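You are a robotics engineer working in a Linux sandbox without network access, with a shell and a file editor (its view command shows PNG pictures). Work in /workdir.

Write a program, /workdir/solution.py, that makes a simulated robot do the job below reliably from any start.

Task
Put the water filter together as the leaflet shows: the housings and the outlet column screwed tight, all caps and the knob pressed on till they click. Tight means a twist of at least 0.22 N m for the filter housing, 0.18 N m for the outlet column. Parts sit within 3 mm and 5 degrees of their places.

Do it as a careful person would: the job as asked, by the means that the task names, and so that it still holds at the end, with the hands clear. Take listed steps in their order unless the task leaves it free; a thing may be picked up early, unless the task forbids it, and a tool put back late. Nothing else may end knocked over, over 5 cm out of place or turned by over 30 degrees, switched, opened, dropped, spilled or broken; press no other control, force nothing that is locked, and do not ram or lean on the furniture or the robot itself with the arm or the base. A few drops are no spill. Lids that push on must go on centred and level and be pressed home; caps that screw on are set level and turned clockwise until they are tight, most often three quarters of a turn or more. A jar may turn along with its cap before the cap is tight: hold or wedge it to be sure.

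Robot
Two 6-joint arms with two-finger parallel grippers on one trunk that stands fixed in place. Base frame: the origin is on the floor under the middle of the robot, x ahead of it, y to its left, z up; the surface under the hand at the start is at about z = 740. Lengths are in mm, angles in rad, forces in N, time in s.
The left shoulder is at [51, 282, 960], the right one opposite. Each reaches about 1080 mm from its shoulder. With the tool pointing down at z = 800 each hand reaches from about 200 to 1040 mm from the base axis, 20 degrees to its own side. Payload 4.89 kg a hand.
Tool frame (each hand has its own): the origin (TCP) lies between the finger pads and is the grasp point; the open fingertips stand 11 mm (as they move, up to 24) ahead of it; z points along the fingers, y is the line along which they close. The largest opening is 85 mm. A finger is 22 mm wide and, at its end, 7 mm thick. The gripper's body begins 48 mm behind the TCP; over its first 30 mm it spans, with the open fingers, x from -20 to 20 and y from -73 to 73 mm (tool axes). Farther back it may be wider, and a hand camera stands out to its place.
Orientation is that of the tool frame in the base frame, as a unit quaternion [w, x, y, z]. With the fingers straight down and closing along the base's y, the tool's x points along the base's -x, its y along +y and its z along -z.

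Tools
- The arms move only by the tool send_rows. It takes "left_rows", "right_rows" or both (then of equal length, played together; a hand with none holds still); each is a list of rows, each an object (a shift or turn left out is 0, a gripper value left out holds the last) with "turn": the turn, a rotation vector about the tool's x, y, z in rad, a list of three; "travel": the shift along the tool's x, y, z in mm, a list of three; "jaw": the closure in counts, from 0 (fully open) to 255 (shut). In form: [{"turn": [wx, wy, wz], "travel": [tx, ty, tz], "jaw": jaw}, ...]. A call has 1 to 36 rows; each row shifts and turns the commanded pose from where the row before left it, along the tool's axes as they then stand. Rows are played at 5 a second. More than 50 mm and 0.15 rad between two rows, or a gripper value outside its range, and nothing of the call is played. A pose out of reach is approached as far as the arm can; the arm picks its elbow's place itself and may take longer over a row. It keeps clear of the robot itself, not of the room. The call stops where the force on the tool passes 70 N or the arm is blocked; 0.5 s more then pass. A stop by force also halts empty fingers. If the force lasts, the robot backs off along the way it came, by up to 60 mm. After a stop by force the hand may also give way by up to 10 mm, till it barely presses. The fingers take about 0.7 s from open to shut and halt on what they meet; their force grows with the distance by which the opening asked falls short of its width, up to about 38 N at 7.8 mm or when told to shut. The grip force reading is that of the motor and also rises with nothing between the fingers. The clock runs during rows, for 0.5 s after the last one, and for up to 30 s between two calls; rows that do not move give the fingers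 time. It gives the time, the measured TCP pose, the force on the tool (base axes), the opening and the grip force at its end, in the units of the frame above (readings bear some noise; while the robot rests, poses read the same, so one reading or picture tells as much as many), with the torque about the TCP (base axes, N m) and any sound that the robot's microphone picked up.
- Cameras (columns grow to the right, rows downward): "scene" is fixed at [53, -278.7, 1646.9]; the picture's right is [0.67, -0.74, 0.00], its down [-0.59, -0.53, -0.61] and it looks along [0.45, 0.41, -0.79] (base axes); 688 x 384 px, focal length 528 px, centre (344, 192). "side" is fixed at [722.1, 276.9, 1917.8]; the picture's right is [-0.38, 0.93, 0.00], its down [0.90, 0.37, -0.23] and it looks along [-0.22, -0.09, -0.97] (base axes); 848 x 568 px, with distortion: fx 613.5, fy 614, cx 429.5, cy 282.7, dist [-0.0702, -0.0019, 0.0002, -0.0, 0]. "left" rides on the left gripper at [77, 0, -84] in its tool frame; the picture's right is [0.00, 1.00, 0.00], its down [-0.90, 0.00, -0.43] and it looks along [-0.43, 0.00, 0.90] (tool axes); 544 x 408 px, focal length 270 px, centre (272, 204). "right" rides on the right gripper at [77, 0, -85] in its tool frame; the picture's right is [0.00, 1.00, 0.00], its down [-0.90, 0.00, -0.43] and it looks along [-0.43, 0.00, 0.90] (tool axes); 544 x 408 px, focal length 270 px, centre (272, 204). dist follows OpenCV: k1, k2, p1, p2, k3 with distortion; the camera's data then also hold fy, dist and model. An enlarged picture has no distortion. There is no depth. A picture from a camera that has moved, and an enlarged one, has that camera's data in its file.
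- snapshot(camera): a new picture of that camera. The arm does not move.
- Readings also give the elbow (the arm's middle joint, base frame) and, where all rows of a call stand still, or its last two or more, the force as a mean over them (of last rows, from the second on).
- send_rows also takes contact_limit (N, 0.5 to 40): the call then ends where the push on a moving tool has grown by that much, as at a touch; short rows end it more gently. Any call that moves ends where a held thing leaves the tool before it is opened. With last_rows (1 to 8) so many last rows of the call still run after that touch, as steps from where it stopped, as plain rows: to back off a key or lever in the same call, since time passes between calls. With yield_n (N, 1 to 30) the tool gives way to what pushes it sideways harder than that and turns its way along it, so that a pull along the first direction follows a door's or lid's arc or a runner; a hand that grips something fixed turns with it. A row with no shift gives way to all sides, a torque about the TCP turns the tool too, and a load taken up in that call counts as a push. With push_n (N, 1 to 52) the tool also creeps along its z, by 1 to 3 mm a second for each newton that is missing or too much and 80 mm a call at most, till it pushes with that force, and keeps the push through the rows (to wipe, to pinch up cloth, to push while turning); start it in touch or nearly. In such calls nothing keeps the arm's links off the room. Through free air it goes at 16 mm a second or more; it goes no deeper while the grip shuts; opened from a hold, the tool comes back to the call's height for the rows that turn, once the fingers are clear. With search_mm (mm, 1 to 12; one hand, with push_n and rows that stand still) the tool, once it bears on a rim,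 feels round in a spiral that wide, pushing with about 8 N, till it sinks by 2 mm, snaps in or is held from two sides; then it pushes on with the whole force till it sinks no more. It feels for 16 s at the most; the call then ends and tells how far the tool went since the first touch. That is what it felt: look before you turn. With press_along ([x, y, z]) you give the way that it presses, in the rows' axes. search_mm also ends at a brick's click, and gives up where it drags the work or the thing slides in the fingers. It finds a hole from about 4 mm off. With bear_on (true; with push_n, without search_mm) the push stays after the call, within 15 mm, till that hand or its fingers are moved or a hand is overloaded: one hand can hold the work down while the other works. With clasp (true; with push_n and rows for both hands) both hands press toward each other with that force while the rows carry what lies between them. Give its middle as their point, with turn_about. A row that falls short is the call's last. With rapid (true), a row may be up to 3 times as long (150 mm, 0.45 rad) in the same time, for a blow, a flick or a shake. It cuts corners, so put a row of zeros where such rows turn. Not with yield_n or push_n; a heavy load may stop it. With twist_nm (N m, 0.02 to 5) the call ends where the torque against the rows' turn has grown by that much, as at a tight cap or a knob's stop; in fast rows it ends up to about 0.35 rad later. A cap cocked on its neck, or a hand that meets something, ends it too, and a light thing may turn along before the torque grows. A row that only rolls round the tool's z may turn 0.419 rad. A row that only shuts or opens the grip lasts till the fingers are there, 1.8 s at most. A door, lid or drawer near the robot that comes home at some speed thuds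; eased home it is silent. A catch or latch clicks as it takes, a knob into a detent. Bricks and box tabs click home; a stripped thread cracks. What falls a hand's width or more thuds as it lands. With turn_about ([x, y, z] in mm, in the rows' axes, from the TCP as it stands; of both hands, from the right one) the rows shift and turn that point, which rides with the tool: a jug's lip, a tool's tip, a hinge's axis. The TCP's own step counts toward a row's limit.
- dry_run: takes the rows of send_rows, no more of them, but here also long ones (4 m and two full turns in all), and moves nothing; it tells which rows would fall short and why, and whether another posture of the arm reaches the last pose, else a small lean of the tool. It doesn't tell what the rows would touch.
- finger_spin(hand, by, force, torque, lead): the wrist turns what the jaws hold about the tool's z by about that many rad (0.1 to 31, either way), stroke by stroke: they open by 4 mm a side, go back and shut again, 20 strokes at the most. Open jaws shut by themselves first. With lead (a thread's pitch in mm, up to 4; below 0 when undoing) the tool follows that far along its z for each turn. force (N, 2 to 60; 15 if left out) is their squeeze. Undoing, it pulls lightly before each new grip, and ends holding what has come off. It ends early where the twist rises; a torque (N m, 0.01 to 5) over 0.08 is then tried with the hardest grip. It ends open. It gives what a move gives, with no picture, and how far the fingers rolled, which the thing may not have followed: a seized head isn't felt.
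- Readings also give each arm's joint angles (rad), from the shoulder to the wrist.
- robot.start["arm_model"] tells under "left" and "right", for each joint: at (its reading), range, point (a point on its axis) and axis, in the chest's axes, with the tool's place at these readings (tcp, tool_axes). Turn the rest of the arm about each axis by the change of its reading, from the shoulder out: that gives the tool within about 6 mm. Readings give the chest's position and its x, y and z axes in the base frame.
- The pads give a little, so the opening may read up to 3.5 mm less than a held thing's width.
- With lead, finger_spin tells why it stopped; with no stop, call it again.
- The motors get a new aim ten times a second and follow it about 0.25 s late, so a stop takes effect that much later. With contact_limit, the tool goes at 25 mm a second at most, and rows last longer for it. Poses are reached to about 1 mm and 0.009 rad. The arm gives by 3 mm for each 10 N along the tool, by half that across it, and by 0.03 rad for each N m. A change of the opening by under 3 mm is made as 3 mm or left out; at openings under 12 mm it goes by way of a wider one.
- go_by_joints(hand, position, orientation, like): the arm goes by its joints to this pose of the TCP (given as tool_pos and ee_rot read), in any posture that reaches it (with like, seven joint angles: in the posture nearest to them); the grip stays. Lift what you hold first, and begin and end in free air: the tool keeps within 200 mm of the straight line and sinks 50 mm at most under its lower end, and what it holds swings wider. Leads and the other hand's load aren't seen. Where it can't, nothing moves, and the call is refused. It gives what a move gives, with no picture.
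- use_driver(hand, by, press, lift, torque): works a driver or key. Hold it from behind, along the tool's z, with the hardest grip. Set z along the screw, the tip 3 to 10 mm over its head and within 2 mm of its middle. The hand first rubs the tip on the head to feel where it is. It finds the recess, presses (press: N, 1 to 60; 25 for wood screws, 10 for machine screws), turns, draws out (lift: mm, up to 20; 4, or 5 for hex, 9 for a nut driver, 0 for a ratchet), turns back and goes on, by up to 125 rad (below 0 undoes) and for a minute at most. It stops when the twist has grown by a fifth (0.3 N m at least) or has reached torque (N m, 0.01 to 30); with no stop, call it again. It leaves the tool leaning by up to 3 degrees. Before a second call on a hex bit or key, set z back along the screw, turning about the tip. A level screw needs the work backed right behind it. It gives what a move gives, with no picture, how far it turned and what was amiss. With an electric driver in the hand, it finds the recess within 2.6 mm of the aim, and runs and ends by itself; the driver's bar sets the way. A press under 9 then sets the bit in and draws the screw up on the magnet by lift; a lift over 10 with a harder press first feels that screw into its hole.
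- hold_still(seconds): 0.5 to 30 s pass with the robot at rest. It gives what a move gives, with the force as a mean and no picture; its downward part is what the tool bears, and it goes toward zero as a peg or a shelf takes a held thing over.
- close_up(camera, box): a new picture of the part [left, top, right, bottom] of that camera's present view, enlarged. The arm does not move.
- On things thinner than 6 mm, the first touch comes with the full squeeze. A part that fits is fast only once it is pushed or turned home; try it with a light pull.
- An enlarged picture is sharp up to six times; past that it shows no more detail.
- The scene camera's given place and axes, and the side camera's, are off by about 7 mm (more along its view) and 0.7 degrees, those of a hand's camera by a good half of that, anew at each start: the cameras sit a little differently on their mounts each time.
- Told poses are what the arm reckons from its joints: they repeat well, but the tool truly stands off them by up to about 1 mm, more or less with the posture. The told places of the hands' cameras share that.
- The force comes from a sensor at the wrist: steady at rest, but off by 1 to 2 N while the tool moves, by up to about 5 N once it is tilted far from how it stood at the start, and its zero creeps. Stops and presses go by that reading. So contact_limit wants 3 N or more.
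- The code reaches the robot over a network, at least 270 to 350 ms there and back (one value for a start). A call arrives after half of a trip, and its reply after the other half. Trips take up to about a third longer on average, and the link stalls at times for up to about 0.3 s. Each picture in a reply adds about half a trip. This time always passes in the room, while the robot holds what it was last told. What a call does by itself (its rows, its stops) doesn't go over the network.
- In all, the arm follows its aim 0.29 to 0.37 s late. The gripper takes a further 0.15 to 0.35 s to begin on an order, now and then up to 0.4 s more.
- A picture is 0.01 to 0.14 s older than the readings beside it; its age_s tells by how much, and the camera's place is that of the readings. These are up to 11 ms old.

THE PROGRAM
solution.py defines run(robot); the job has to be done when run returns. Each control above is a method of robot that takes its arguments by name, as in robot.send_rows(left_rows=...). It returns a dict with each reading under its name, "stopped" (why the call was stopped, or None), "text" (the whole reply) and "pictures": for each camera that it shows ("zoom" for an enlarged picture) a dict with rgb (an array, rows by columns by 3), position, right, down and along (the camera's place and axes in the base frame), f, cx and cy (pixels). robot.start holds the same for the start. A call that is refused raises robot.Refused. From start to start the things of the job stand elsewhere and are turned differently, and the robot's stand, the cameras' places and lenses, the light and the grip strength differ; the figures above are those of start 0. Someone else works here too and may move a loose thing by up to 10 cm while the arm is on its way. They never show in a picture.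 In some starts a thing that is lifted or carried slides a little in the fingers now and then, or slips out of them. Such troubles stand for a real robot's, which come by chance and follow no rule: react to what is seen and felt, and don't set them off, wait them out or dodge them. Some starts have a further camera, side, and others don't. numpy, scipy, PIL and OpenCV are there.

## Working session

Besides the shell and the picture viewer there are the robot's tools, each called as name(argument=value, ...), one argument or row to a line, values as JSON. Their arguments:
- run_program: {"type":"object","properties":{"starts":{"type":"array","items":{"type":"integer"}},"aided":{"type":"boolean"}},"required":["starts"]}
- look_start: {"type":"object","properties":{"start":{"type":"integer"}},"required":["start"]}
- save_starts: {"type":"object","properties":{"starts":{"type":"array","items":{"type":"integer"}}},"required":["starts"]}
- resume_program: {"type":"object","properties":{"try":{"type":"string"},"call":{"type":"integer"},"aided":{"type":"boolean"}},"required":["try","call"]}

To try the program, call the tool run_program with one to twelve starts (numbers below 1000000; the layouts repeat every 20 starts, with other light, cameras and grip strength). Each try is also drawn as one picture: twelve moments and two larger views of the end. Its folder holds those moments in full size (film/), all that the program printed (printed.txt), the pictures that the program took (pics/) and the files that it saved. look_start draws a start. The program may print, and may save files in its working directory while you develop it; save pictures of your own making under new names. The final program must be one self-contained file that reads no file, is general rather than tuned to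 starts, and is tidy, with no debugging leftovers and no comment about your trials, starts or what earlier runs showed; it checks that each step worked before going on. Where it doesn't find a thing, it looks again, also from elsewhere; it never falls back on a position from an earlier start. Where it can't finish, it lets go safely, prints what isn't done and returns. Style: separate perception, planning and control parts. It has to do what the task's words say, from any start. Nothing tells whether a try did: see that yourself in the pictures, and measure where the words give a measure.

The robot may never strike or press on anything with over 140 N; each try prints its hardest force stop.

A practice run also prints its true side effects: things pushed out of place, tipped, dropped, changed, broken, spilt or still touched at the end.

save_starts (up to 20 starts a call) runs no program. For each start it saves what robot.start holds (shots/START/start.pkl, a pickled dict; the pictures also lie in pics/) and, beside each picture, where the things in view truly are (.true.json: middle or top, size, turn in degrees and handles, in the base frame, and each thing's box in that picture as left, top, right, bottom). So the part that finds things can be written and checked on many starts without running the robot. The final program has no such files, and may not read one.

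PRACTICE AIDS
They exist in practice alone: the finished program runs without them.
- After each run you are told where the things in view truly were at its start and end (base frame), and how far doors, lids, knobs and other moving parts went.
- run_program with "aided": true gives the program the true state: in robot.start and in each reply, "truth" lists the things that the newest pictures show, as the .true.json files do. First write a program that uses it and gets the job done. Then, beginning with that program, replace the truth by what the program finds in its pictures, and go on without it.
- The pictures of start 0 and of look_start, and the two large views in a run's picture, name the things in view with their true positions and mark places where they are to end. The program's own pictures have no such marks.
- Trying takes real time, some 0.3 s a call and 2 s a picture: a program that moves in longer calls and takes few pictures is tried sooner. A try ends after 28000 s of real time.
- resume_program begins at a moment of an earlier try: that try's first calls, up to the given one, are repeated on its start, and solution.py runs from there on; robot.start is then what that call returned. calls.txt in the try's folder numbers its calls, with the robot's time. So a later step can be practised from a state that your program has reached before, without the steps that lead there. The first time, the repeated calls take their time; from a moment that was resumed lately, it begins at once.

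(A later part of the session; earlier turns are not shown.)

```bash
cd /workdir && cat src/32_plan.py
```

```text
SURVEY_Z = 1100.0
GRIP_DEPTH = 14.0
RAISE, ROLL = 48.0, 17.0
MOST_TILT = 1.0
YAWS = np.arange(24) * math.pi / 12
SMALL_PITCHES = (0.0, 0.2, -0.2, 0.35, -0.35)
STEEP_PITCHES = (0.5, -0.5, 0.65, -0.65, 0.8, -0.8, 0.95, -0.95)
FOLDED_ELBOW = 2.66


class NoWay(Exception):
    """The planner finds no way to do what is asked."""


def tool_rotation(yaw, pitch=0.0):
    return turn(UP * yaw) @ turn((0.0, pitch, 0.0)) @ DOWN


@functools.cache
def hand_skin(opening):
    return skin(hand_model(opening))


def grip_width(kind, hold):
    """What the fingers close on: the part's width or, if they hold it by its ends, its height."""
    return kind.height if abs(hold.axis[1]) > 0.8 else kind.width


def loaded_skin(kind, hold):
    return np.r_[hand_skin(round(grip_width(kind, hold))), skin(placed(kind.model, hold))]


def hold_for(kind, pitch, spin, floors):
    """The pose of a part in the frame of a tool that leans by pitch from the part's downward axis.

    floors are (lean, gap): with the part leaning so, the fingertips stay that far over its lowest point.
    """
    slant = abs(math.sin(pitch))
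    crossing = (1 - slant) * (kind.tips + GRIP_DEPTH) + slant * max(kind.tips, kind.height / 2)
    depth = min(GRIP_DEPTH, (crossing - kind.tips) / math.cos(pitch)) if abs(pitch) < 0.5 else GRIP_DEPTH
    if abs(pitch) > 2.0:
        crossing = kind.height - crossing
    for lean, gap in floors:
        tilt = min(abs(wrap(pitch + lean)), abs(wrap(pitch - lean)), MOST_TILT)
        over_floor = np.interp(lean, (0, math.pi / 2, math.pi), (crossing, kind.radius, kind.height - crossing))
        depth = min(depth, (over_floor - gap - 11 * math.sin(tilt)) / math.cos(tilt))
    rotation = tool_rotation(spin, pitch)
    tcp = UP * crossing + rotation[:, 2] * (depth - tip_reach(kind.width)) + rotation[:, 1] * kind.aside
    return Pose(tcp, rotation).inverse()


def holds_by_ends(kind):
    """The poses of a lying part in the frame of a tool that comes from above and closes on its ends."""
    tcp = np.array([min(GRIP_DEPTH, kind.radius - 5) - tip_reach(kind.height), 0.0, kind.height / 2])
    return [Pose(tcp, np.array([[0.0, 0.0, 1.0], [side, 0.0, 0.0], [0.0, side, 0.0]])).inverse() for side in (1, -1)]


def tools_for(kind, pose, hold):
    """The tool poses, fingers closing about level and not tilted too far, that hold a part so at that pose."""
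    if kind is SPOUT:
        rotations = [pose.R]
    elif abs(pose.axis[2]) > 0.75:
        sense = math.copysign(1.0, pose.axis[2])
        rotations = [turn_onto(UP, sense * pose.axis) @ turn(UP * yaw) @ (np.eye(3) if sense > 0 else DOWN) for yaw in YAWS]
    else:
        rotations = [turn(UP * (yaw_of(pose.axis) + flip)) @ turn((0.0, sign * pose.lean, 0.0)) @ turn(UP * roll)
                     for flip, sign in ((0, 1), (math.pi, -1)) for roll in (0.0, 0.15, -0.15, 0.28, -0.28)]
    tools = [Pose(pose.p, rotation) @ hold.inverse() for rotation in rotations]
    return [tool for tool in tools if -tool.axis[2] >= math.cos(MOST_TILT)]


def along_tool(hold):
    """Whether a held part's axis lies so close to the tool's that the wrist can turn it."""
    return hold.axis[2] < -math.cos(0.04) and flat_distance(hold.p - hold.axis * hold.p[2] / hold.axis[2], (0, 0)) < 3.0


def fingertip_height(tool, kind):
    """How far over the table the lowest point of the fingers is, while they hold such a part."""
    return tool.to_world(hand_skin(round(kind.width)))[:, 2].min() - TABLE_Z


def fingertips_at(point, pitch):
    """The tool poses, leaning by pitch, at which the lowest edge of the shut fingertips is at the point."""
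    edge = Pose(np.array([11.0 * np.sign(pitch), 0, -tip_reach(0.0)]))
    return [Pose(point, tool_rotation(yaw, pitch)) @ edge for yaw in YAWS]


def close_view(part):
    """The middle and the size of a picture that shows a part closely."""
    if part.kind is SPOUT:
        return part.pose.to_world((40.0, 0.0, 20.0)), 150.0
    return part.middle, 1.1 * math.hypot(2 * part.kind.radius, part.kind.height) + 30


def sweep(start, end, extra_turn=0.0, step=45.0, bulge=np.zeros(3)):
    """Poses after start up to end, a row apart; extra_turn about the vertical takes the long way round."""
    swing = wrap(yaw_of(end.R[:, 1]) - yaw_of(start.R[:, 1])) + extra_turn
    rest = turn_of(start.R.T @ turn(-UP * swing) @ end.R)
    length = np.linalg.norm(end.p - start.p) + math.pi * np.linalg.norm(bulge)
    count = math.ceil(max(length / step, (abs(swing) + np.linalg.norm(rest)) / 0.14, 1e-3))
    return [Pose(start.p + share * (end.p - start.p) + math.sin(math.pi * share) * bulge,
                 turn(UP * share * swing) @ start.R @ turn(share * rest)) for share in np.arange(1, count + 1) / count]


def approach_rise(part):
    """How far over its grasp the open hand waits, so that the fingertips clear the part's top."""
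    return max(RAISE, abs(part.pose.axis[2]) * (part.kind.height - part.kind.tips) + 20)


def descent(start, end):
    """Poses straight down to end, closer together at the heights where things stand."""
    between = Pose(at_height(end.p, np.clip(TABLE_Z + TALLEST_THING + 50, end.p[2], start.p[2])), end.R)
    return sweep(start, between) + sweep(between, end, step=16.0)


def hover_rise(step, hold, stack_top):
    """How far over its seat a held part waits, so that the camera sees past it to the guide."""
    camera_height = (hold.inverse() @ CAMERA).p[2]
    needed = step.kind.radius + min(step.guide.radius, 8.0) + 2
    sight = 30.0 if step.kind is SEAL else min(camera_height * needed / (CAMERA.p[0] - needed), 85.0)
    return max(step.entry + sight, stack_top + 22) - step.seat


@dataclass
class Transfer:
    """Taking a part with one hand to its seat or, if staged, to a free spot from where it gets there."""
    hand: str
    part: Part
    hold: Pose
    pick: Pose
    opening: float
    cost: float
    place: Pose = None
    staged: bool = False


@dataclass
class Nudge:
    """Rolling a lying part out of a tight place under the shut fingertips; they reach over its top by overlap."""
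    hand: str
    part: Part
    start: Pose
    way: np.ndarray
    overlap: float


class Planner:
    """Plans for one arm at a time, with the other at its rest. shunned holds what has proved to be blocked."""

    def __init__(self, scene, kinematics):
        self.scene, self.kinematics, self.shunned, self.shunned_spots = scene, kinematics, [], []
        self.rest = {"left": Pose(np.array([330.0, min(520.0, scene.left_wall - 230), SURVEY_Z]), DOWN),
                     "right": Pose(np.array([330.0, -480.0, SURVEY_Z]), DOWN)}
        self.other_arm = {hand: kinematics[other].solids(self.rest[other], 30.0) for hand, other in (HANDS, HANDS[::-1])}

    def clearance(self, hand, poses, body, without=None):
        """For each tool pose the room round the body's points and the arm (below 0 out of reach), and the joints."""
        positions, rotations = np.array([pose.p for pose in poses]), np.array([pose.R for pose in poses])
        joints, easy, links = self.kinematics[hand].solve(positions, rotations)
        room = np.full(len(poses), -50.0)
        if easy.any():
            points = positions[easy, None] + np.einsum("nij,mj->nmi", rotations[easy], body)
            starts, ends = links[easy, :, :1], links[easy, :, 1:]
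            spheres, radii = starts + np.linspace(0, 1, 7)[:, None] * (ends - starts), LINK_RADII[:, None]
            things, ground, other_arm = self.scene.things(without), self.scene.ground(), self.other_arm[hand]
            over_ground = distance_to(ground, points, 25.0).min(1)
            room[easy] = np.min([
                distance_to(things + self.scene.ROBOT_STAND + other_arm, points, 25.0).min(1),
                np.where(over_ground > 0.2, distance_to(ground, points + UP * 6, 25.0).min(1), -1),
                (distance_to(things + ground, spheres[:, :5], 100.0) - radii[:5]).min((1, 2)) - 6,
                (distance_to(other_arm, spheres, 120.0) - radii).min((1, 2)) - 24,
                distance_to_line(points[:, ::4], starts[:, -1], ends[:, -1]).min(1) - LINK_RADII[-1] - 20], axis=0)
        return room, joints

    def costs(self, hand, tools, rises, opening, without=None):
        """How awkward it is to come straight down to each tool pose; infinite where it cannot be done."""
        poses = [tool.shifted(UP * rise) for tool in tools for rise in rises]
        room, joints = self.clearance(hand, poses, hand_skin(round(opening)), without)
        room, roll = room.reshape(len(tools), -1).min(1), joints[::len(rises), 5]
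        fold = np.maximum(joints[::len(rises), 2] - FOLDED_ELBOW, 0)
        slant = np.abs([tool.R[2, 1] for tool in tools])
        blocked = [sum(whose == hand and flat_distance(pose.p, tool.p) < 30 and angle_between(pose, tool) < 0.4
                       for whose, pose in self.shunned) for tool in tools]
        cost = 0.2 * (10 - np.minimum(room, 10)) + 0.12 * roll ** 2 + 12 * fold + 4 * slant + 5 * np.array(blocked)
        return np.where(room >= 2.0, cost, np.inf)

    def best_pick(self, hand, part, hold):
        """Cost, tool pose and opening of the best way to take a part with this hold."""
        tools, best = tools_for(part.kind, part.pose, hold), (np.inf, None, None)
        for spare, penalty in ((14.0 if part.kind.aside else 20.0, 0.0), (9.0, 0.7)):
            if tools and best[0] > penalty + 0.5:
                opening = grip_width(part.kind, hold) + spare
                costs = penalty + self.costs(hand, tools, (0, 15, 30, approach_rise(part)), opening, part)
                best = min(best, (costs.min(), tools[costs.argmin()], opening), key=lambda option: option[0])
        return best

    def stack_top(self, step):
        return max(piece.at.p[2] + piece.span[1] for piece in self.scene.assembly(step.x))

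    def best_mount(self, hand, step, hold, without):
        """Cost and tool pose of the best way to bring a part with this hold to its seat."""
        seat = seat_pose(self.scene.base, step, step.seat)
        tools, top = tools_for(step.kind, seat, hold), hover_rise(step, hold, self.stack_top(step))
        if not tools:
            return np.inf, None
        lowest = step.entry + 4 - fingertip_height(tools[0], step.kind) if step.kind.is_ring else 0.0
        rises = np.linspace(lowest, top, 2 + int((top - lowest) / 25))
        costs = self.costs(hand, tools, rises, step.kind.width + 11, without)
        guide = seat_pose(self.scene.base, step, step.entry).p
        others = [piece for piece in self.scene.things(without) if flat_distance(piece.at.p, guide) > 1]
        for i in np.flatnonzero(np.isfinite(costs)):
            sight = np.linspace(guide, (tools[i] @ CAMERA).p + UP * top, 30)
            costs[i] += 0.25 * (10 - np.clip(distance_to(others, sight).min(), -10, 10))
        return costs.min(), tools[costs.argmin()]

    @staticmethod
    def holds(part, pitches, put_lean=None):
        on_rail = part.kind.is_ring and abs(part.level - part.kind.rest) < 2
        floors = [(part.pose.lean, -5.0 if on_rail else 1.0)]
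        floors += [(put_lean, -1.0)] if put_lean is not None and not part.kind.is_ring else []
        spins = [side + swing for side in (0, math.pi) for swing in (0, -0.5, 0.5)] if part.kind is SPOUT else [0.0]
        return [(pitch, hold_for(part.kind, pitch, spin, floors)) for pitch in pitches for spin in spins]

    def direct(self, step, part, hand_costs):
        """The best transfer that takes a roughly upright part straight to its seat, or None."""
        best = None
        pitches = (0.0,) if step.fixing == "screw" else SMALL_PITCHES
        for hand, (pitch, hold) in itertools.product(HANDS, self.holds(part, pitches) if part.pose.lean < 0.6 else ()):
            cost = hand_costs[hand] + (15 if part.kind.is_ring else 6) * abs(pitch)
            if best is None or cost + 0.5 < best.cost:
                pick_cost, pick, opening = self.best_pick(hand, part, hold)
                mount_cost, place = self.best_mount(hand, step, hold, part) if pick else (np.inf, None)
                if cost + pick_cost + mount_cost < (best.cost if best else np.inf):
                    best = Transfer(hand, part, hold, pick, opening, cost + pick_cost + mount_cost, place)
        return best

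    def hold_tiers(self, part, lean):
        """Lists of (penalty, hold) with which a part can be put down at that lean, the usual ones first."""
        kind, halfway = part.kind, (part.pose.lean + lean) / 2

        def pitched(offsets):
            return [(3 * abs(offset), hold) for offset in offsets for sign in ((1, -1) if halfway > 0.2 else (1,))
                    for _, hold in self.holds(part, (sign * (halfway + offset),), lean)]

        if abs(part.pose.lean - lean) > 0.4:
            yield pitched((0.0, 0.17, -0.17))
            yield pitched((0.35, -0.35))
            return
        yield pitched(SMALL_PITCHES)
        shifts = [(side * 6.0, 0.0, 0.0) for side in (-1, 1)]
        yield [(1 + penalty, hold.shifted(shift)) for penalty, hold in pitched(SMALL_PITCHES[:3]) for shift in shifts]
        if lean and kind.height > 50:
            yield [(1 + penalty, hold.shifted(hold.axis * share * kind.height))
                   for penalty, hold in pitched(SMALL_PITCHES[:3]) for share in (0.22, 0.44)]
        if lean and kind.height < 75:
            yield [(1.0, hold.shifted(shift)) for hold in holds_by_ends(kind) for shift in [np.zeros(3)] + shifts]
        yield pitched(STEEP_PITCHES)

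    def picks(self, part, hand_costs, lean):
        """The ways to take a part so that it can be put down upright (lean 0) or on its side, the best first."""
        picks = []
        for tier in self.hold_tiers(part, lean):
            for hand, (penalty, hold) in itertools.product(HANDS, tier):
                cost, pick, opening = self.best_pick(hand, part, hold)
                if pick:
                    picks.append(Transfer(hand, part, hold, pick, opening, cost + hand_costs[hand] + penalty))
            if any(pick.cost < 2.0 for pick in picks):
                break
        return sorted(picks, key=lambda pick: pick.cost)

    def free_spots(self, kind, near, without):
        """Bare places on the table, the roomy ones close to the given points first."""
        spots = GRID[::14, ::14][within(self.scene.table, 55 + kind.radius)[::14, ::14]]
        solids = self.scene.things(without) + self.scene.ground()[1:]
        solids += [rod(at_height(spot, TABLE_Z), at_height(spot, TABLE_Z + 60), 70.0) for spot in self.shunned_spots]
        room = np.min([distance_to(solids, spots + UP * height, 120.0) for height in (8, 60)], axis=0) - kind.radius
        detour = sum(np.linalg.norm((spots - point)[:, :2], axis=1) for point in near)
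        detour += 5 * np.maximum(70 - room, 0) + 2 * np.maximum(spots[:, 1] - self.scene.left_wall + 260, 0)
        return [spots[i] for i in np.argsort(detour) if room[i] > 22]

    def best_put(self, hand, kind, pose, hold, without):
        """Cost and tool pose of the best way to put a held part down at that pose."""
        tools = tools_for(kind, pose, hold)
        if not tools:
            return np.inf, None
        lowest = max(3.0, 2 - fingertip_height(tools[0], kind)) if kind.is_ring else 3.0
        costs = self.costs(hand, tools, (lowest, 25, RAISE + 20), grip_width(kind, hold) + 16, without)
        return costs.min(), tools[costs.argmin()]

    def staged(self, step, part, hand_costs, lean, spots):
        """The best transfer that puts a part on one of the spots, so that it gets on from there; or None."""
        kind, best = part.kind, None
        picks = self.picks(part, hand_costs, lean)[:6]
        yaws = (0.0, math.pi, math.pi / 2, -math.pi / 2) if lean or kind is SPOUT else (0.0,)
        for rank, (spot, yaw) in enumerate(itertools.product(spots[:8] + spots[8:120:4], yaws)):
            if not picks or best and best.cost < picks[0].cost + 1.0 + 0.25 * rank / len(yaws):
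                break
            there = Part(kind, resting(kind, spot, lean, yaw))
            if distance_to(self.scene.things(part) + self.scene.ground()[1:], skin(there.pieces)).min() < 20:
                continue
            for pick in picks:
                put_cost, place = self.best_put(pick.hand, kind, there.pose, pick.hold, part)
                if put_cost < 3.0:
                    with self.scene.supposing([part], [there]), contextlib.suppress(NoWay):
                        onward = self.picks(there, hand_costs, 0.0) if lean else [self.direct(step, there, hand_costs)]
                        cost = pick.cost + put_cost + (onward[0].cost / 2 if any(onward) else np.inf)
                        if cost < (best.cost if best else np.inf):
                            start, end = (pose.shifted(UP * RAISE) for pose in (pick.pick, place))
                            self.route(pick.hand, self.rest[pick.hand], start, hand_skin(round(pick.opening)), there)
                            self.route(pick.hand, start, end, loaded_skin(kind, pick.hold), there)
                            best = replace(pick, cost=cost, place=place, staged=True)
                    break
        return best

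    def restaged(self, step, part, hand_costs, shun=()):
        """A transfer that stands a part up, or else lays it down, on a free spot away from the given points; or None."""
        spots = self.free_spots(part.kind, (part.middle, seat_pose(self.scene.base, step, 0.0).p), part)
        spots = [spot for spot in spots if all(flat_distance(spot, point) > 170 for point in shun)]
        for lean in [0.0] * (part.pose.lean < 2.2) + [math.pi / 2] * (part.pose.lean > 0.7 and not part.kind.is_ring):
            fresh = [spot for spot in spots if abs(part.pose.lean - lean) > 0.4 or flat_distance(spot, part.middle) > 60]
            if option := self.staged(step, part, hand_costs, lean, fresh):
                return option
        return None

    def onward(self, step, hand_costs):
        """A transfer that brings a part for this step to its seat, or nearer to it; or None."""
        goal = seat_pose(self.scene.base, step, 0.0).p
        parts = sorted(self.scene.loose_of(step.kind), key=lambda part: flat_distance(part.middle, goal))
        options = [option for part in parts if (option := self.direct(step, part, hand_costs))]
        if options:
            return min(options, key=lambda option: option.cost)
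        return next((option for part in parts if (option := self.restaged(step, part, hand_costs))), None)

    def clearing(self, step, hand_costs):
        """A transfer that puts aside a part that stands in this step's way, or None."""
        points = [seat_pose(self.scene.base, step, 0.0).p] + [part.middle for part in self.scene.loose_of(step.kind)]

        def gap(part):
            return min(flat_distance(part.middle, point) for point in points) - part.middle[2] + TABLE_Z

        near = sorted((part for part in self.scene.loose if part.kind is not step.kind and gap(part) < 110), key=gap)
        for count in range(1, len(near) + 1):
            with self.scene.supposing(near[:count], []):
                helps = self.onward(step, hand_costs) or any(map(self.nudge, self.scene.loose_of(step.kind)))
            for part in near[:count][::-1] if helps else ():
                its_step = [other for other in leaflet_steps() if other.kind is part.kind][-1]
                if option := self.restaged(its_step, part, hand_costs, points):
                    return option
        return None

    def nudge(self, part):
        """A way to roll a lying part to where there is more room round it, or None."""
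        solids, body = self.scene.things(part) + self.scene.ground()[1:], skin(part.pieces)
        body = body[body[:, 2] > part.middle[2] - 1]
        ways = [side * heading(yaw_of(part.pose.axis) + math.pi / 2) for side in (-1, 1)]
        way = max(ways, key=lambda way: distance_to(solids, body + way * ROLL).mean())
        if abs(part.pose.axis[2]) > 0.3 or not self.scene.is_on_table(part.middle + way * 80):
            return None
        top = part.middle + UP * (part.kind.radius + tip_reach(0.0))
        for overlap, hand in itertools.product((20.0, 14.0, 9.0, 6.0, 3.5), HANDS):
            tools = [Pose(top + way * (FINGER_WIDTH / 2 - overlap), tool_rotation(yaw_of(way) + flip)) for flip in (0.0, math.pi)]
            costs = sum(self.costs(hand, [tool.shifted(way * along) for tool in tools], (0, 20, RAISE), 0.0, part)
                        for along in (0.0, 14.0 + overlap))
            if np.isfinite(costs.min()):
                return Nudge(hand, part, tools[costs.argmin()], way, overlap)
        return None

    def next_move(self, step, busy_hand):
        """The transfer or nudge that takes this step on."""
        hand_costs = {hand: 0.0 if hand == busy_hand else 0.4 for hand in HANDS}
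        move = self.onward(step, hand_costs) or next(filter(None, map(self.nudge, self.scene.loose_of(step.kind))), None)
        move = move or self.clearing(step, hand_costs)
        if move is None:
            raise NoWay(f"no grasp reaches the {step.kind.name}")
        return move

    def setting_down(self, hand, kind, hold, near):
        """A tool pose that stands a held part, or else lays it, on a free spot."""
        spots = self.free_spots(kind, (near,), None)[:60]
        for lean in (0.0, math.pi / 2):
            options = [self.best_put(hand, kind, resting(kind, spot, lean), hold, None) for spot in spots]
            costs = [cost + 0.04 * rank for rank, (cost, _) in enumerate(options)]
            if np.isfinite(costs).any():
                return options[np.argmin(costs)][1]
        raise NoWay(f"no free spot for the {kind.name}")

    def touch(self, hand, step, tool, side):
        """A pose near the tool's at which the shut fingertips lie on the seated part.

        That is at its middle or, if the guide stands out there, beside the guide toward side.
        """
        top = seat_pose(self.scene.base, step, step.seat + step.kind.height).p
        if step.is_pierced:
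            options = [[Pose(top + (step.guide.radius + 12.4) * heading(side + swing) + UP * tip_reach(0.0),
                             tool_rotation(side + swing + flip)) for flip in (0.0, math.pi)]
                       for swing in (0.0, 0.4, -0.4, 0.8, -0.8, 1.6, -1.6)]
        else:
            options = [fingertips_at(top, pitch) for pitch in SMALL_PITCHES]
        for tools in options:
            costs = self.costs(hand, tools, (18, 30, RAISE), 0.0)
            costs += 0.2 * np.array([angle_between(option, tool) for option in tools])
            if np.isfinite(costs.min()):
                return tools[costs.argmin()]
        raise NoWay(f"no room to press on the {step.kind.name}")

    def viewpoint(self, hand, point):
        """A tool pose from which the camera has a wide view of the table round the point, or None."""
        for back, z in ((0, 1030), (0, 1080), (70, 1030), (70, 1080), (150, 1030), (220, 1030)):
            position = (max(point[0] - back, 290), min(point[1], self.scene.left_wall - 210), z)
            pose = Pose(np.array(position, float), tool_rotation(0.0, 0.12 if back < 100 else 0.0))
            if self.clearance(hand, [pose], hand_skin(85))[0][0] > 15:
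                return pose
        return None

    def standpoints(self, hand, point):
        """Up to three tool poses from which the camera sees the point from near by and from different sides."""
        options = []
        for yaw in YAWS[::2]:
            poses = [Pose(at_height(point, z) - back * heading(yaw), tool_rotation(yaw))
                     for z in point[2] + np.array([170, 220, 280]) for back in (50, 0, 110)]
            room, joints = self.clearance(hand, poses, hand_skin(85))
            eyes = [(pose @ CAMERA).p for pose in poses]
            options += [(pose, eye) for pose, eye, free, fold in zip(poses, eyes, room, joints[:, 2]) if free > 15 and fold < FOLDED_ELBOW
                        and distance_to(self.scene.things(), np.linspace(eye, point, 30)[:-2]).min() > 0][:1]
        groups = itertools.combinations(options, min(len(options), 3))
        group = max(groups, key=lambda group: min((math.dist(a[1], b[1]) for a, b in itertools.combinations(group, 2)), default=0))
        return [pose for pose, _ in group]

    def route(self, hand, start, goal, body, without=None):
        """The legs of a clear path: up as little as will do, across, and down."""
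        middle, lowest, best = (start.p + goal.p) / 2, min(start.p[2], goal.p[2]), (-1.0, None)
        inward = min(self.scene.left_wall - 330 - middle[1], 0.0)
        bulges = np.array([(0, 0, 0), (430 - middle[0], inward, 0), (600 - middle[0], inward, 0)])
        for height, bulge in itertools.product(np.arange(lowest, max(lowest + 1, 1170), 25.0), bulges):
            above = [Pose(at_height(pose.p, max(height, pose.p[2])), pose.R) for pose in (start, goal)]
            for extra_turn in (0.0, 2 * math.pi, -2 * math.pi):
                across = sweep(*above, extra_turn, bulge=bulge)
                legs = [sweep(start, above[0]), across, descent(above[1], goal)]
                poses = [start] + [pose for leg in legs for pose in leg]
                joints, easy, _ = self.kinematics[hand].solve(np.array([pose.p for pose in poses]),
                                                              np.array([pose.R for pose in poses]))
                if easy[2:].all() and np.abs(np.diff(joints, axis=0)).max() < 1.0:
                    dense = [pose for a, b in zip([above[0]] + across, across) for pose in sweep(a, b, step=20.0)]
                    room = self.clearance(hand, dense, body, without)[0].min()
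                    down = self.clearance(hand, sweep(above[1], goal, step=20.0), body, without)[0].min()
                    if down >= 1.0 and room > best[0] + 2:
                        best = room, legs
                    break
            if best[0] >= 18.0:
                break
        if best[1] is None:
            raise NoWay("no clear path")
        return best[1]
```

```bash
cd /workdir && cat src/12_kit.py src/14_hand.py src/28_scene.py src/30_arm.py
```

```text
def chamfered(radius, foot, top, chamfer, bore=0.0, rims=(), at=(0.0, 0.0, 0.0)):
    outline = ((radius, foot), (radius, top - chamfer), (radius - chamfer, top))
    return Round(outline, bore, outline + tuple(rims), Pose(np.array(at, float)))


def ring(radius, bore, height):
    outline = ((radius, 0.0), (radius, height))
    return Round(outline, bore, outline + ((bore, 0.0), (bore, height)))


def spout_model():
    path = [(16, 0, 10), (22, 0, 11.5), (57.5, 0, 33.5), (67, 0, 34.5), (81, 0, 30), (87, 0, 19), (88, 0, 12)]
    arm = [rod(a, b, 5.0, sides=math.dist(a, b) > 12) for a, b in zip(path, path[1:])]
    return [ring(16.0, 7.5, 20.0)] + arm + [rod((88, 0, 12), (88, 0, 0), 6.0, sides=False)]


@dataclass(frozen=True)
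class Patch:
    """A stretch of a part that shows in one colour."""
    colour: str
    radius: float
    low: float
    high: float
    bore: float = 0.0

    @property
    def stands_out(self):
        return self.colour != "mirror"

    @property
    def hue(self):
        return "blue" if self.colour in ("bluish", "clear") else self.colour

    @property
    def core(self):
        """Points well inside it."""
        radius, length = (self.radius + self.bore) / 2, self.high - self.low
        heights = np.linspace(self.low + 2.5, self.high - 2.5, 1 + int(length / 14))
        return np.concatenate([circle(radius, height, 4 + int(radius / 2)) for height in heights])


@dataclass(eq=False)
class Kind:
    """A kind of part, upright with its foot at the origin.

    width is what the fingers close on, aside how far from the axis they do so, and tips how far over
    the foot they end. A soft part is held with a slight squash. rest is the height of the foot in the
    kit, holder the reach and height of what it stands in there. socket is the radius of a cap's hole.
    """
    name: str
    count: int
    model: list
    patches: tuple
    width: float
    tips: float
    aside: float = 0.0
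    squash: float = 0.0
    rest: float = 0.0
    holder: tuple = ()
    socket: float = 0.0

    @property
    def radius(self):
        return self.model[0].radius

    @property
    def height(self):
        return max(piece.span[1] for piece in self.model if not piece.at.p.any())

    @property
    def is_ring(self):
        return self.height < self.radius / 2


def cap(name, count, colour, radius, height, chamfer, socket):
    return Kind(name, count, [chamfered(radius, 0.0, height, chamfer)], (Patch(colour, radius, 0.0, height),),
                2 * radius, 4.0, socket=socket)


def cartridge(name, colour):
    body = chamfered(20.0, 0.0, 72.0, 1.0, 6.6, ((8.0, 72.0), (6.6, 70.6)))
    return Kind(name, 1, [body], (Patch(colour, 20.0, 0.0, 72.0),), 40.0, 46.0)


INLET_CAP = cap("inlet cap", 1, "green", 10.0, 18.0, 2.0, 5.5)
RETAINER = cap("retainer cap", 3, "blue", 14.5, 16.5, 1.5, 6.5)
KNOB = cap("knob", 1, "black", 15.0, 20.0, 3.0, 7.5)
CARTRIDGES = (cartridge("sediment cartridge", "white"), cartridge("carbon cartridge", "black"),
              cartridge("resin cartridge", "yellow"))
SEAL = Kind("seal", 3, [ring(28.6, 24.2, 5.0)], (Patch("black", 28.6, 0.0, 5.0, 24.2),),
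            6.4, 2.0, aside=26.2, rest=16.0, holder=(68.0, 8.0))
WASHER = Kind("outlet washer", 1, [ring(14.0, 6.4, 5.0)], (Patch("red", 14.0, 0.0, 5.0, 6.4),),
              28.0, -1.0, squash=2.3, rest=16.0, holder=(68.0, 8.0))
RISER = Kind("riser pipe", 3, [chamfered(6.0, 0.0, 100.0, 1.0, 3.9, ((3.9, 100.0), (6.0, 90.0), (6.0, 97.0)))],
             (Patch("bluish", 6.0, 90.0, 97.0), Patch("white", 6.0, 25.0, 89.0)),
             12.0, 74.0, rest=8.0, holder=(40.0, 32.0))
HOUSING = Kind("housing", 3, [ring(28.4, 24.7, 18.0), Round(((27.5, 18.0), (27.5, 111.0), (24.5, 114.0)),
                                                            rims=((26.8, 113.0),), clear=True)],
               (Patch("blue", 28.6, 0.0, 18.0), Patch("clear", 27.5, 20.0, 111.0)), 57.0, 88.0)
COLUMN = Kind("outlet column", 1, [chamfered(13.0, 0.0, 115.0, 0.6), chamfered(6.9, 115.0, 146.0, 1.0)],
              (Patch("yellow", 6.9, 115.0, 146.0), Patch("mirror", 13.0, 0.0, 105.0)), 26.5, 93.0)
SPOUT = Kind("spout", 1, spout_model(), (Patch("chrome", 16.0, 0.0, 20.0, 7.5),), 32.0, 3.0)
KINDS = (HOUSING, *CARTRIDGES, SEAL, WASHER, COLUMN, RISER, RETAINER, INLET_CAP, KNOB, SPOUT)

# The base's own frame: the origin is on the table under its middle, x runs from IN to OUT.
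DECK, BOSS_TOP = 32.0, 49.0
INLET_X, BOSS_X, OUTLET_X = -160.0, (-100.0, -14.0, 72.0), 146.0
SLAB = block((-180, 180), (-50, 50), (0, DECK))
BOSSES = [chamfered(23.9, DECK, BOSS_TOP, 1.2, 6.15, ((7.35, BOSS_TOP), (6.15, 47.8)), (x, 0, 0)) for x in BOSS_X]
STUDS = [chamfered(4.9, DECK, 44.0, 1.0, at=(INLET_X, 0, 0)), chamfered(5.8, DECK, 49.0, 1.1, at=(OUTLET_X, 0, 0))]
BASE_MODEL = BOSSES + STUDS


@dataclass(eq=False)
class Part:
    """A part at its last known pose; score tells how much it looked like its kind."""
    kind: Kind
    pose: Pose
    score: float = 1.0

    @property
    def pieces(self):
        return placed(self.kind.model, self.pose)

    @property
    def middle(self):
        return self.pose.to_world(UP * self.kind.height / 2)

    @property
    def upended(self):
        return replace(self, pose=self.pose @ Pose(UP * self.kind.height, DOWN))

    @property
    def level(self):
        """The height of its lowest point over the table."""
        lean = self.pose.lean
        return (self.middle[2] - TABLE_Z - abs(math.cos(lean)) * self.kind.height / 2
                - math.sin(lean) * self.kind.radius)


def upright(point, height=0.0, yaw=0.0):
    return Pose(at_height(point, TABLE_Z + height), turn(UP * yaw))


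def resting(kind, point, lean, yaw=0.0, level=0.0):
    """The pose of a part with its middle over the point and its top leaning toward yaw."""
    rotation = turn(UP * yaw) @ turn((0.0, lean, 0.0))
    rise = abs(math.cos(lean)) * kind.height / 2 + abs(math.sin(lean)) * kind.radius
    return Pose(at_height(point, TABLE_Z + level + rise) - rotation[:, 2] * kind.height / 2, rotation)


@dataclass(eq=False)
class Step:
    """One step of the leaflet: which part goes where along the base, and how it is fixed.

    The heights are those of the part's foot over the table: where it meets the guide that takes it,
    how far it sinks while it is held and lightly pushed, and where it ends. lead and torque belong
    to threads.
    """
    kind: Kind
    x: float
    guide: Round
    entry: float
    rest: float
    seat: float
    fixing: str
    lead: float = 0.0
    torque: float = 0.0

    @property
    def is_pierced(self):
        """Whether the guide stands out of the seated part's top."""
        return self.entry > self.seat + self.kind.height


def leaflet_steps():
    inlet, outlet = STUDS
    risers = [chamfered(6.0, 122.0, 134.0, 1.0, 3.9, ((3.9, 134.0), (6.0, 131.0)), (x, 0, 0)) for x in BOSS_X]
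    pin = chamfered(6.9, 172.5, 183.0, 1.0, at=(OUTLET_X, 0, 0))
    steps = [Step(INLET_CAP, INLET_X, inlet, 44.0, 36.0, DECK, "snap")]
    steps += [Step(SEAL, x, boss, BOSS_TOP, 47.0, DECK, "drop") for x, boss in zip(BOSS_X, BOSSES)]
    steps += [Step(RISER, x, boss, BOSS_TOP, 34.0, 34.0, "slide") for x, boss in zip(BOSS_X, BOSSES)]
    steps += [Step(kind, x, riser, 134.0, BOSS_TOP, BOSS_TOP, "slide") for kind, x, riser in zip(CARTRIDGES, BOSS_X, risers)]
    steps += [Step(RETAINER, x, riser, 134.0, 126.0, 121.4, "snap") for x, riser in zip(BOSS_X, risers)]
    steps += [Step(HOUSING, x, boss, BOSS_TOP, 43.4, 37.0, "screw", 2.3, 0.36) for x, boss in zip(BOSS_X, BOSSES)]
    return steps + [Step(WASHER, OUTLET_X, outlet, 49.0, 43.0, DECK, "drop"),
                    Step(COLUMN, OUTLET_X, outlet, 49.0, 45.0, 37.0, "screw", 1.45, 0.30),
                    Step(SPOUT, OUTLET_X, pin, 183.0, 152.0, 152.0, "slide"),
                    Step(KNOB, OUTLET_X, pin, 183.0, 176.0, 172.3, "snap")]


def seat_pose(base, step, height):
    """Where the step's part stands at that height; its x points to the base's labelled side."""
    return base @ Pose(np.array([step.x, 0.0, height]), turn(-UP * math.pi / 2))


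FULL_OPENING, FINGER_WIDTH = 85.0, 22.0
LENS_F, PICTURE_SIZE = 270.5, np.array([544.0, 408.0])
CAMERA = Pose(np.array([77.0, 0.0, -84.5]), np.array([[0.0, -0.902, -0.432], [1.0, 0.0, 0.0], [0.0, -0.432, 0.902]]))


def tip_reach(opening):
    """How far the fingertips stand ahead of the TCP."""
    return float(np.interp(opening, (0, 15, 32, 45, 58, 72, 85), (24.1, 24.3, 23.2, 21.7, 19.5, 15.8, 11.0)))


def hand_model(opening):
    """The gripper in its tool frame: four blocks for the fingers, then links, body and camera."""
    half, tip = opening / 2, tip_reach(opening)
    pieces = [block((-11, 11), (side * half, side * (half + thick)), (tip - back, tip - front))
              for side in (-1, 1) for thick, back, front in ((7.5, 8, 0), (13, 38, 6))]
    pieces += [block((-14, 14), (side * half, side * (half + 34)), (tip - 58, tip - 36)) for side in (-1, 1)]
    knuckles = 64 + 0.13 * opening
    pieces += [block((-20, 20), (-knuckles, knuckles), (-90, min(tip - 58, -44))),
               block((-54, 38), (-38, 38), (-150, -85)),
               block((38, 98), (-18, 18), (-125, -80))]
    return pieces


def skin(pieces, spacing=11.0):
    """Points on the surfaces of the pieces."""
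    points = []
    for piece in pieces:
        if isinstance(piece, Block):
            axes = [np.linspace(-h, h, max(2, math.ceil(2 * h / spacing) + 1)) for h in piece.half]
            grid = np.stack(np.meshgrid(*axes), -1).reshape(-1, 3)
            local = grid[(np.abs(grid) >= piece.half - 1e-6).any(1)]
        else:
            low, high = piece.span
            heights = np.linspace(low, high, max(2, math.ceil((high - low) / spacing) + 1))
            local = np.concatenate([circle(piece.radius, h, max(8, int(7 * piece.radius / spacing))) for h in heights])
        points.append(piece.at.to_world(local))
    return np.concatenate(points)


class Scene:
    """What is known of the workplace. The poses of the fitted parts are in the base's frame."""
    ROBOT_STAND = [block((-200, 165), (-510, 510), (0, 799))] + [
        rod((60, side * 420, 799), (60, side * 420, 1030), 76.0) for side in (-1, 1)]

    def __init__(self, table, leaflets, base, heights):
        self.table, self.base = table, base
        depth, length, _ = table.half
        walls = [block((depth, depth + 200), (-2000, 2000), (0, 1500)),
                 block((-2000, 2000), (length, length + 200), (0, 1500))]
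        self.leaflets, self.left_wall = leaflets, table.at.p[1] + length
        self.walls = placed(walls, table.at)
        self.relief, self.rail = Relief(heights), []
        self.loose, self.fitted = [], []

    def add_kit(self, parts, heights):
        """Takes in the parts found; what covers the table round those in holders is the low holder."""
        self.loose = list(parts)
        for part in parts:
            if part.kind.holder:
                reach, height = part.kind.holder
                near = np.linalg.norm((GRID - part.pose.p)[..., :2], axis=2) < reach
                heights = np.where(near, np.minimum(heights, height), heights)
        self.relief = Relief(heights)
        rings = np.array([part.pose.p for part in parts if part.kind.is_ring])
        if len(rings) > 2:
            middle = rings.mean(0)
            frame = upright(middle, 0.0, yaw_of(np.linalg.svd(rings - middle)[2][0]))
            along = frame.to_local(rings)[:, 0]
            self.rail = placed([block((along.min() - 35, along.max() + 35), (-7, 7), (0, SEAL.rest))], frame)

    def loose_of(self, kind):
        return [part for part in self.loose if part.kind is kind]

    def lacks(self, kind):
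        """Whether a part of this kind is neither fitted nor known to lie anywhere."""
        return sum(part.kind is kind for part in self.loose + self.fitted) < kind.count

    def lies_seated(self, step):
        """The loose ring that has dropped to this step's seat by itself, or None."""
        seat = seat_pose(self.base, step, step.seat)
        return next((part for part in self.loose_of(step.kind) if step.fixing == "drop" and part.pose.lean < 0.07
                     and np.linalg.norm(part.pose.p - seat.p) < 2.5), None)

    def is_on_table(self, point):
        return (np.abs(self.table.at.to_local(point))[:2] < self.table.half[:2]).all()

    def assembly(self, x=None):
        """The pieces on the base in its own frame; with x, those at that place only."""
        pieces = BASE_MODEL + [piece for part in self.fitted for piece in part.pieces]
        return [piece for piece in pieces if x is None or flat_distance(piece.at.p, (x, 0)) < 1]

    def on_table(self, without=None):
        loose = [piece for part in self.loose if part is not without for piece in part.pieces]
        return self.leaflets + placed(self.assembly(), self.base) + loose

    def things(self, without=None):
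        return self.walls + self.on_table(without)

    def floors(self):
        return [self.table] + self.rail + placed([SLAB], self.base)

    def ground(self):
        """The solids that fingertips may come close to from above."""
        return self.floors() + [self.relief]

    def lookalikes(self, kind):
        """The known things that show in the colours of such a part; the leaflets' print begins over their foot."""
        hues = {patch.hue for patch in kind.patches}
        parts = self.loose + [replace(part, pose=self.base @ part.pose) for part in self.fitted]
        parts = [part for part in parts if kind is SPOUT or any(patch.hue in hues for patch in part.kind.patches)]
        fixed = BASE_MODEL if kind is SPOUT else STUDS if "yellow" in hues else []
        prints = [replace(sheet, at=sheet.at @ Pose(UP * 15)) for sheet in self.leaflets]
        return prints + placed(fixed, self.base) + [piece for part in parts for piece in part.pieces]

    @contextlib.contextmanager
    def supposing(self, gone, instead):
        """For a while, the scene without some of its loose parts and with others instead."""
        loose, self.loose = self.loose, [part for part in self.loose if part not in gone] + instead
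        try:
            yield
        finally:
            self.loose = loose


# ======================================================================================
# Planning: the arm's postures, grasps and paths
# ======================================================================================

LINK_RADII = np.array([42.0, 42.0, 44.0, 44.0, 62.0, 64.0, 60.0])


def distance_to_line(points, start, end):
    along = end - start
    share = np.clip(dot(points - start, along) / dot(along, along), 0, 1)
    return np.linalg.norm(points - start - share[..., None] * along, axis=-1)


def angle_about(a, b, axis):
    return np.arctan2(dot(np.cross(a, b), axis), dot(a, b) - dot(a, axis) * dot(b, axis))


class Kinematics:
    """Closed-form joint angles and link places of one arm, in the posture that it starts in."""

    def __init__(self, model, chest):
        used = [i for i, (low, high) in enumerate(model["range"]) if high > low]
        self.at = np.array(model["at"])[used]
        self.range = np.array(model["range"])[used]
        self.points = chest.to_world(np.array(model["point"])[used])
        self.axes = unit(np.array(model["axis"])[used] @ chest.R.T)
        self.tool = Pose(chest.to_world(model["tcp"]), chest.R @ np.array(model["tool_axes"]).T)
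        root, shoulder, elbow, wrist, second, last = self.points
        normal = self.axes[1]
        centre = last + self.axes[5] * ((second - last) @ self.axes[5])
        self.setback = (self.tool.p - centre) @ self.tool.axis
        self.sideways = [(p - root) @ normal for p in (shoulder, elbow, wrist, centre)]
        self.wrist_length = (wrist - centre) @ self.axes[4]
        self.limbs = [v - normal * (v @ normal) for v in (elbow - shoulder, wrist - elbow)]
        self.flip = np.sign(np.cross(normal, self.axes[5]) @ self.axes[4])
        self.spin_sign = np.sign(self.axes[5] @ self.tool.axis)

    def solve(self, positions, rotations):
        """Joint angles (n, 6), whether each pose is in easy reach, and the ends of the links (n, 7, 2, 3)."""
        root, normal0 = self.points[0], self.axes[1]
        tool_x, tool_z = rotations[:, :, 0], rotations[:, :, 2]
        centre = positions - self.setback * tool_z
        offset = centre - root
        away = np.hypot(offset[:, 0], offset[:, 1])
        bearing = np.arctan2(offset[:, 1], offset[:, 0]) - np.arcsin(np.clip(self.sideways[3] / away, -1, 1))
        ahead = np.stack([np.cos(bearing), np.sin(bearing), 0 * bearing], 1)
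        normal = np.cross(UP, ahead)
        last_axis = self.spin_sign * tool_z
        crossed = np.cross(normal, last_axis)
        wrist_axis = self.flip * unit(crossed + 1e-9)
        wrist = centre + self.wrist_length * wrist_axis + (self.sideways[2] - self.sideways[3]) * normal
        upper, fore = (np.linalg.norm(limb) for limb in self.limbs)
        out, rise = dot(wrist - root, ahead), (wrist - root)[:, 2]
        span = np.hypot(out, rise)
        slope = np.arctan2(rise, out) + np.arccos(np.clip((upper**2 + span**2 - fore**2) / (2 * upper * span), -1, 1))
        upper_limb = upper * (np.cos(slope)[:, None] * ahead + np.sin(slope)[:, None] * UP)
        fore_limb = out[:, None] * ahead + rise[:, None] * UP - upper_limb
        pitches = [angle_about(UP, new, normal) - angle_about(UP, old, normal0) for new, old in
                   ((upper_limb, self.limbs[0]), (fore_limb, self.limbs[1]), (wrist_axis, self.axes[4]))]
        changes = np.stack([
            angle_about(normal0, normal, self.axes[0]), pitches[0], pitches[1] - pitches[0],
            (pitches[2] - pitches[1]) * np.sign(self.axes[3] @ normal0),
            angle_about(normal, last_axis, wrist_axis) - angle_about(normal0, self.axes[5], self.axes[4]),
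            angle_about(wrist_axis, tool_x, last_axis) - angle_about(self.axes[4], self.tool.R[:, 0], self.axes[5])], 1)
        middle = self.range.mean(1)
        joints = middle + wrap(self.at + changes - middle)
        easy = ((joints > self.range[:, 0] + 0.08) & (joints < self.range[:, 1] - 0.08)).all(1)
        easy &= (span < 0.985 * (upper + fore)) & (away > 190) & (np.linalg.norm(crossed, axis=1) > 0.4)
        elbow = root + upper_limb + self.sideways[1] * normal
        inward = np.sign(self.sideways[3]) * normal
        shoulder = root + self.sideways[0] * normal
        links = ((positions - 150 * tool_z, centre - 25 * tool_z),
                 (centre, centre + 1.25 * self.wrist_length * wrist_axis),
                 (centre + self.wrist_length * wrist_axis, wrist - 32 * inward),
                 (wrist, elbow),
                 (elbow - 30 * inward, elbow + 160 * inward),
                 (shoulder - 140 * inward, shoulder + 20 * inward),
                 (shoulder, shoulder + upper_limb))
        return joints, easy, np.moveaxis(np.array(links), 2, 0)

    def solids(self, pose, margin):
        """The arm and its hand at a tool pose, thickened by the margin."""
        links = self.solve(pose.p[None], pose.R[None])[2][0]
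        rods = [rod(a - radius * unit(b - a), b + radius * unit(b - a), radius + margin)
                for (a, b), radius in zip(links, LINK_RADII)]
        return rods + [rod(pose.to_world(UP * 25), pose.to_world(-UP * 150), 95 + margin)]
```

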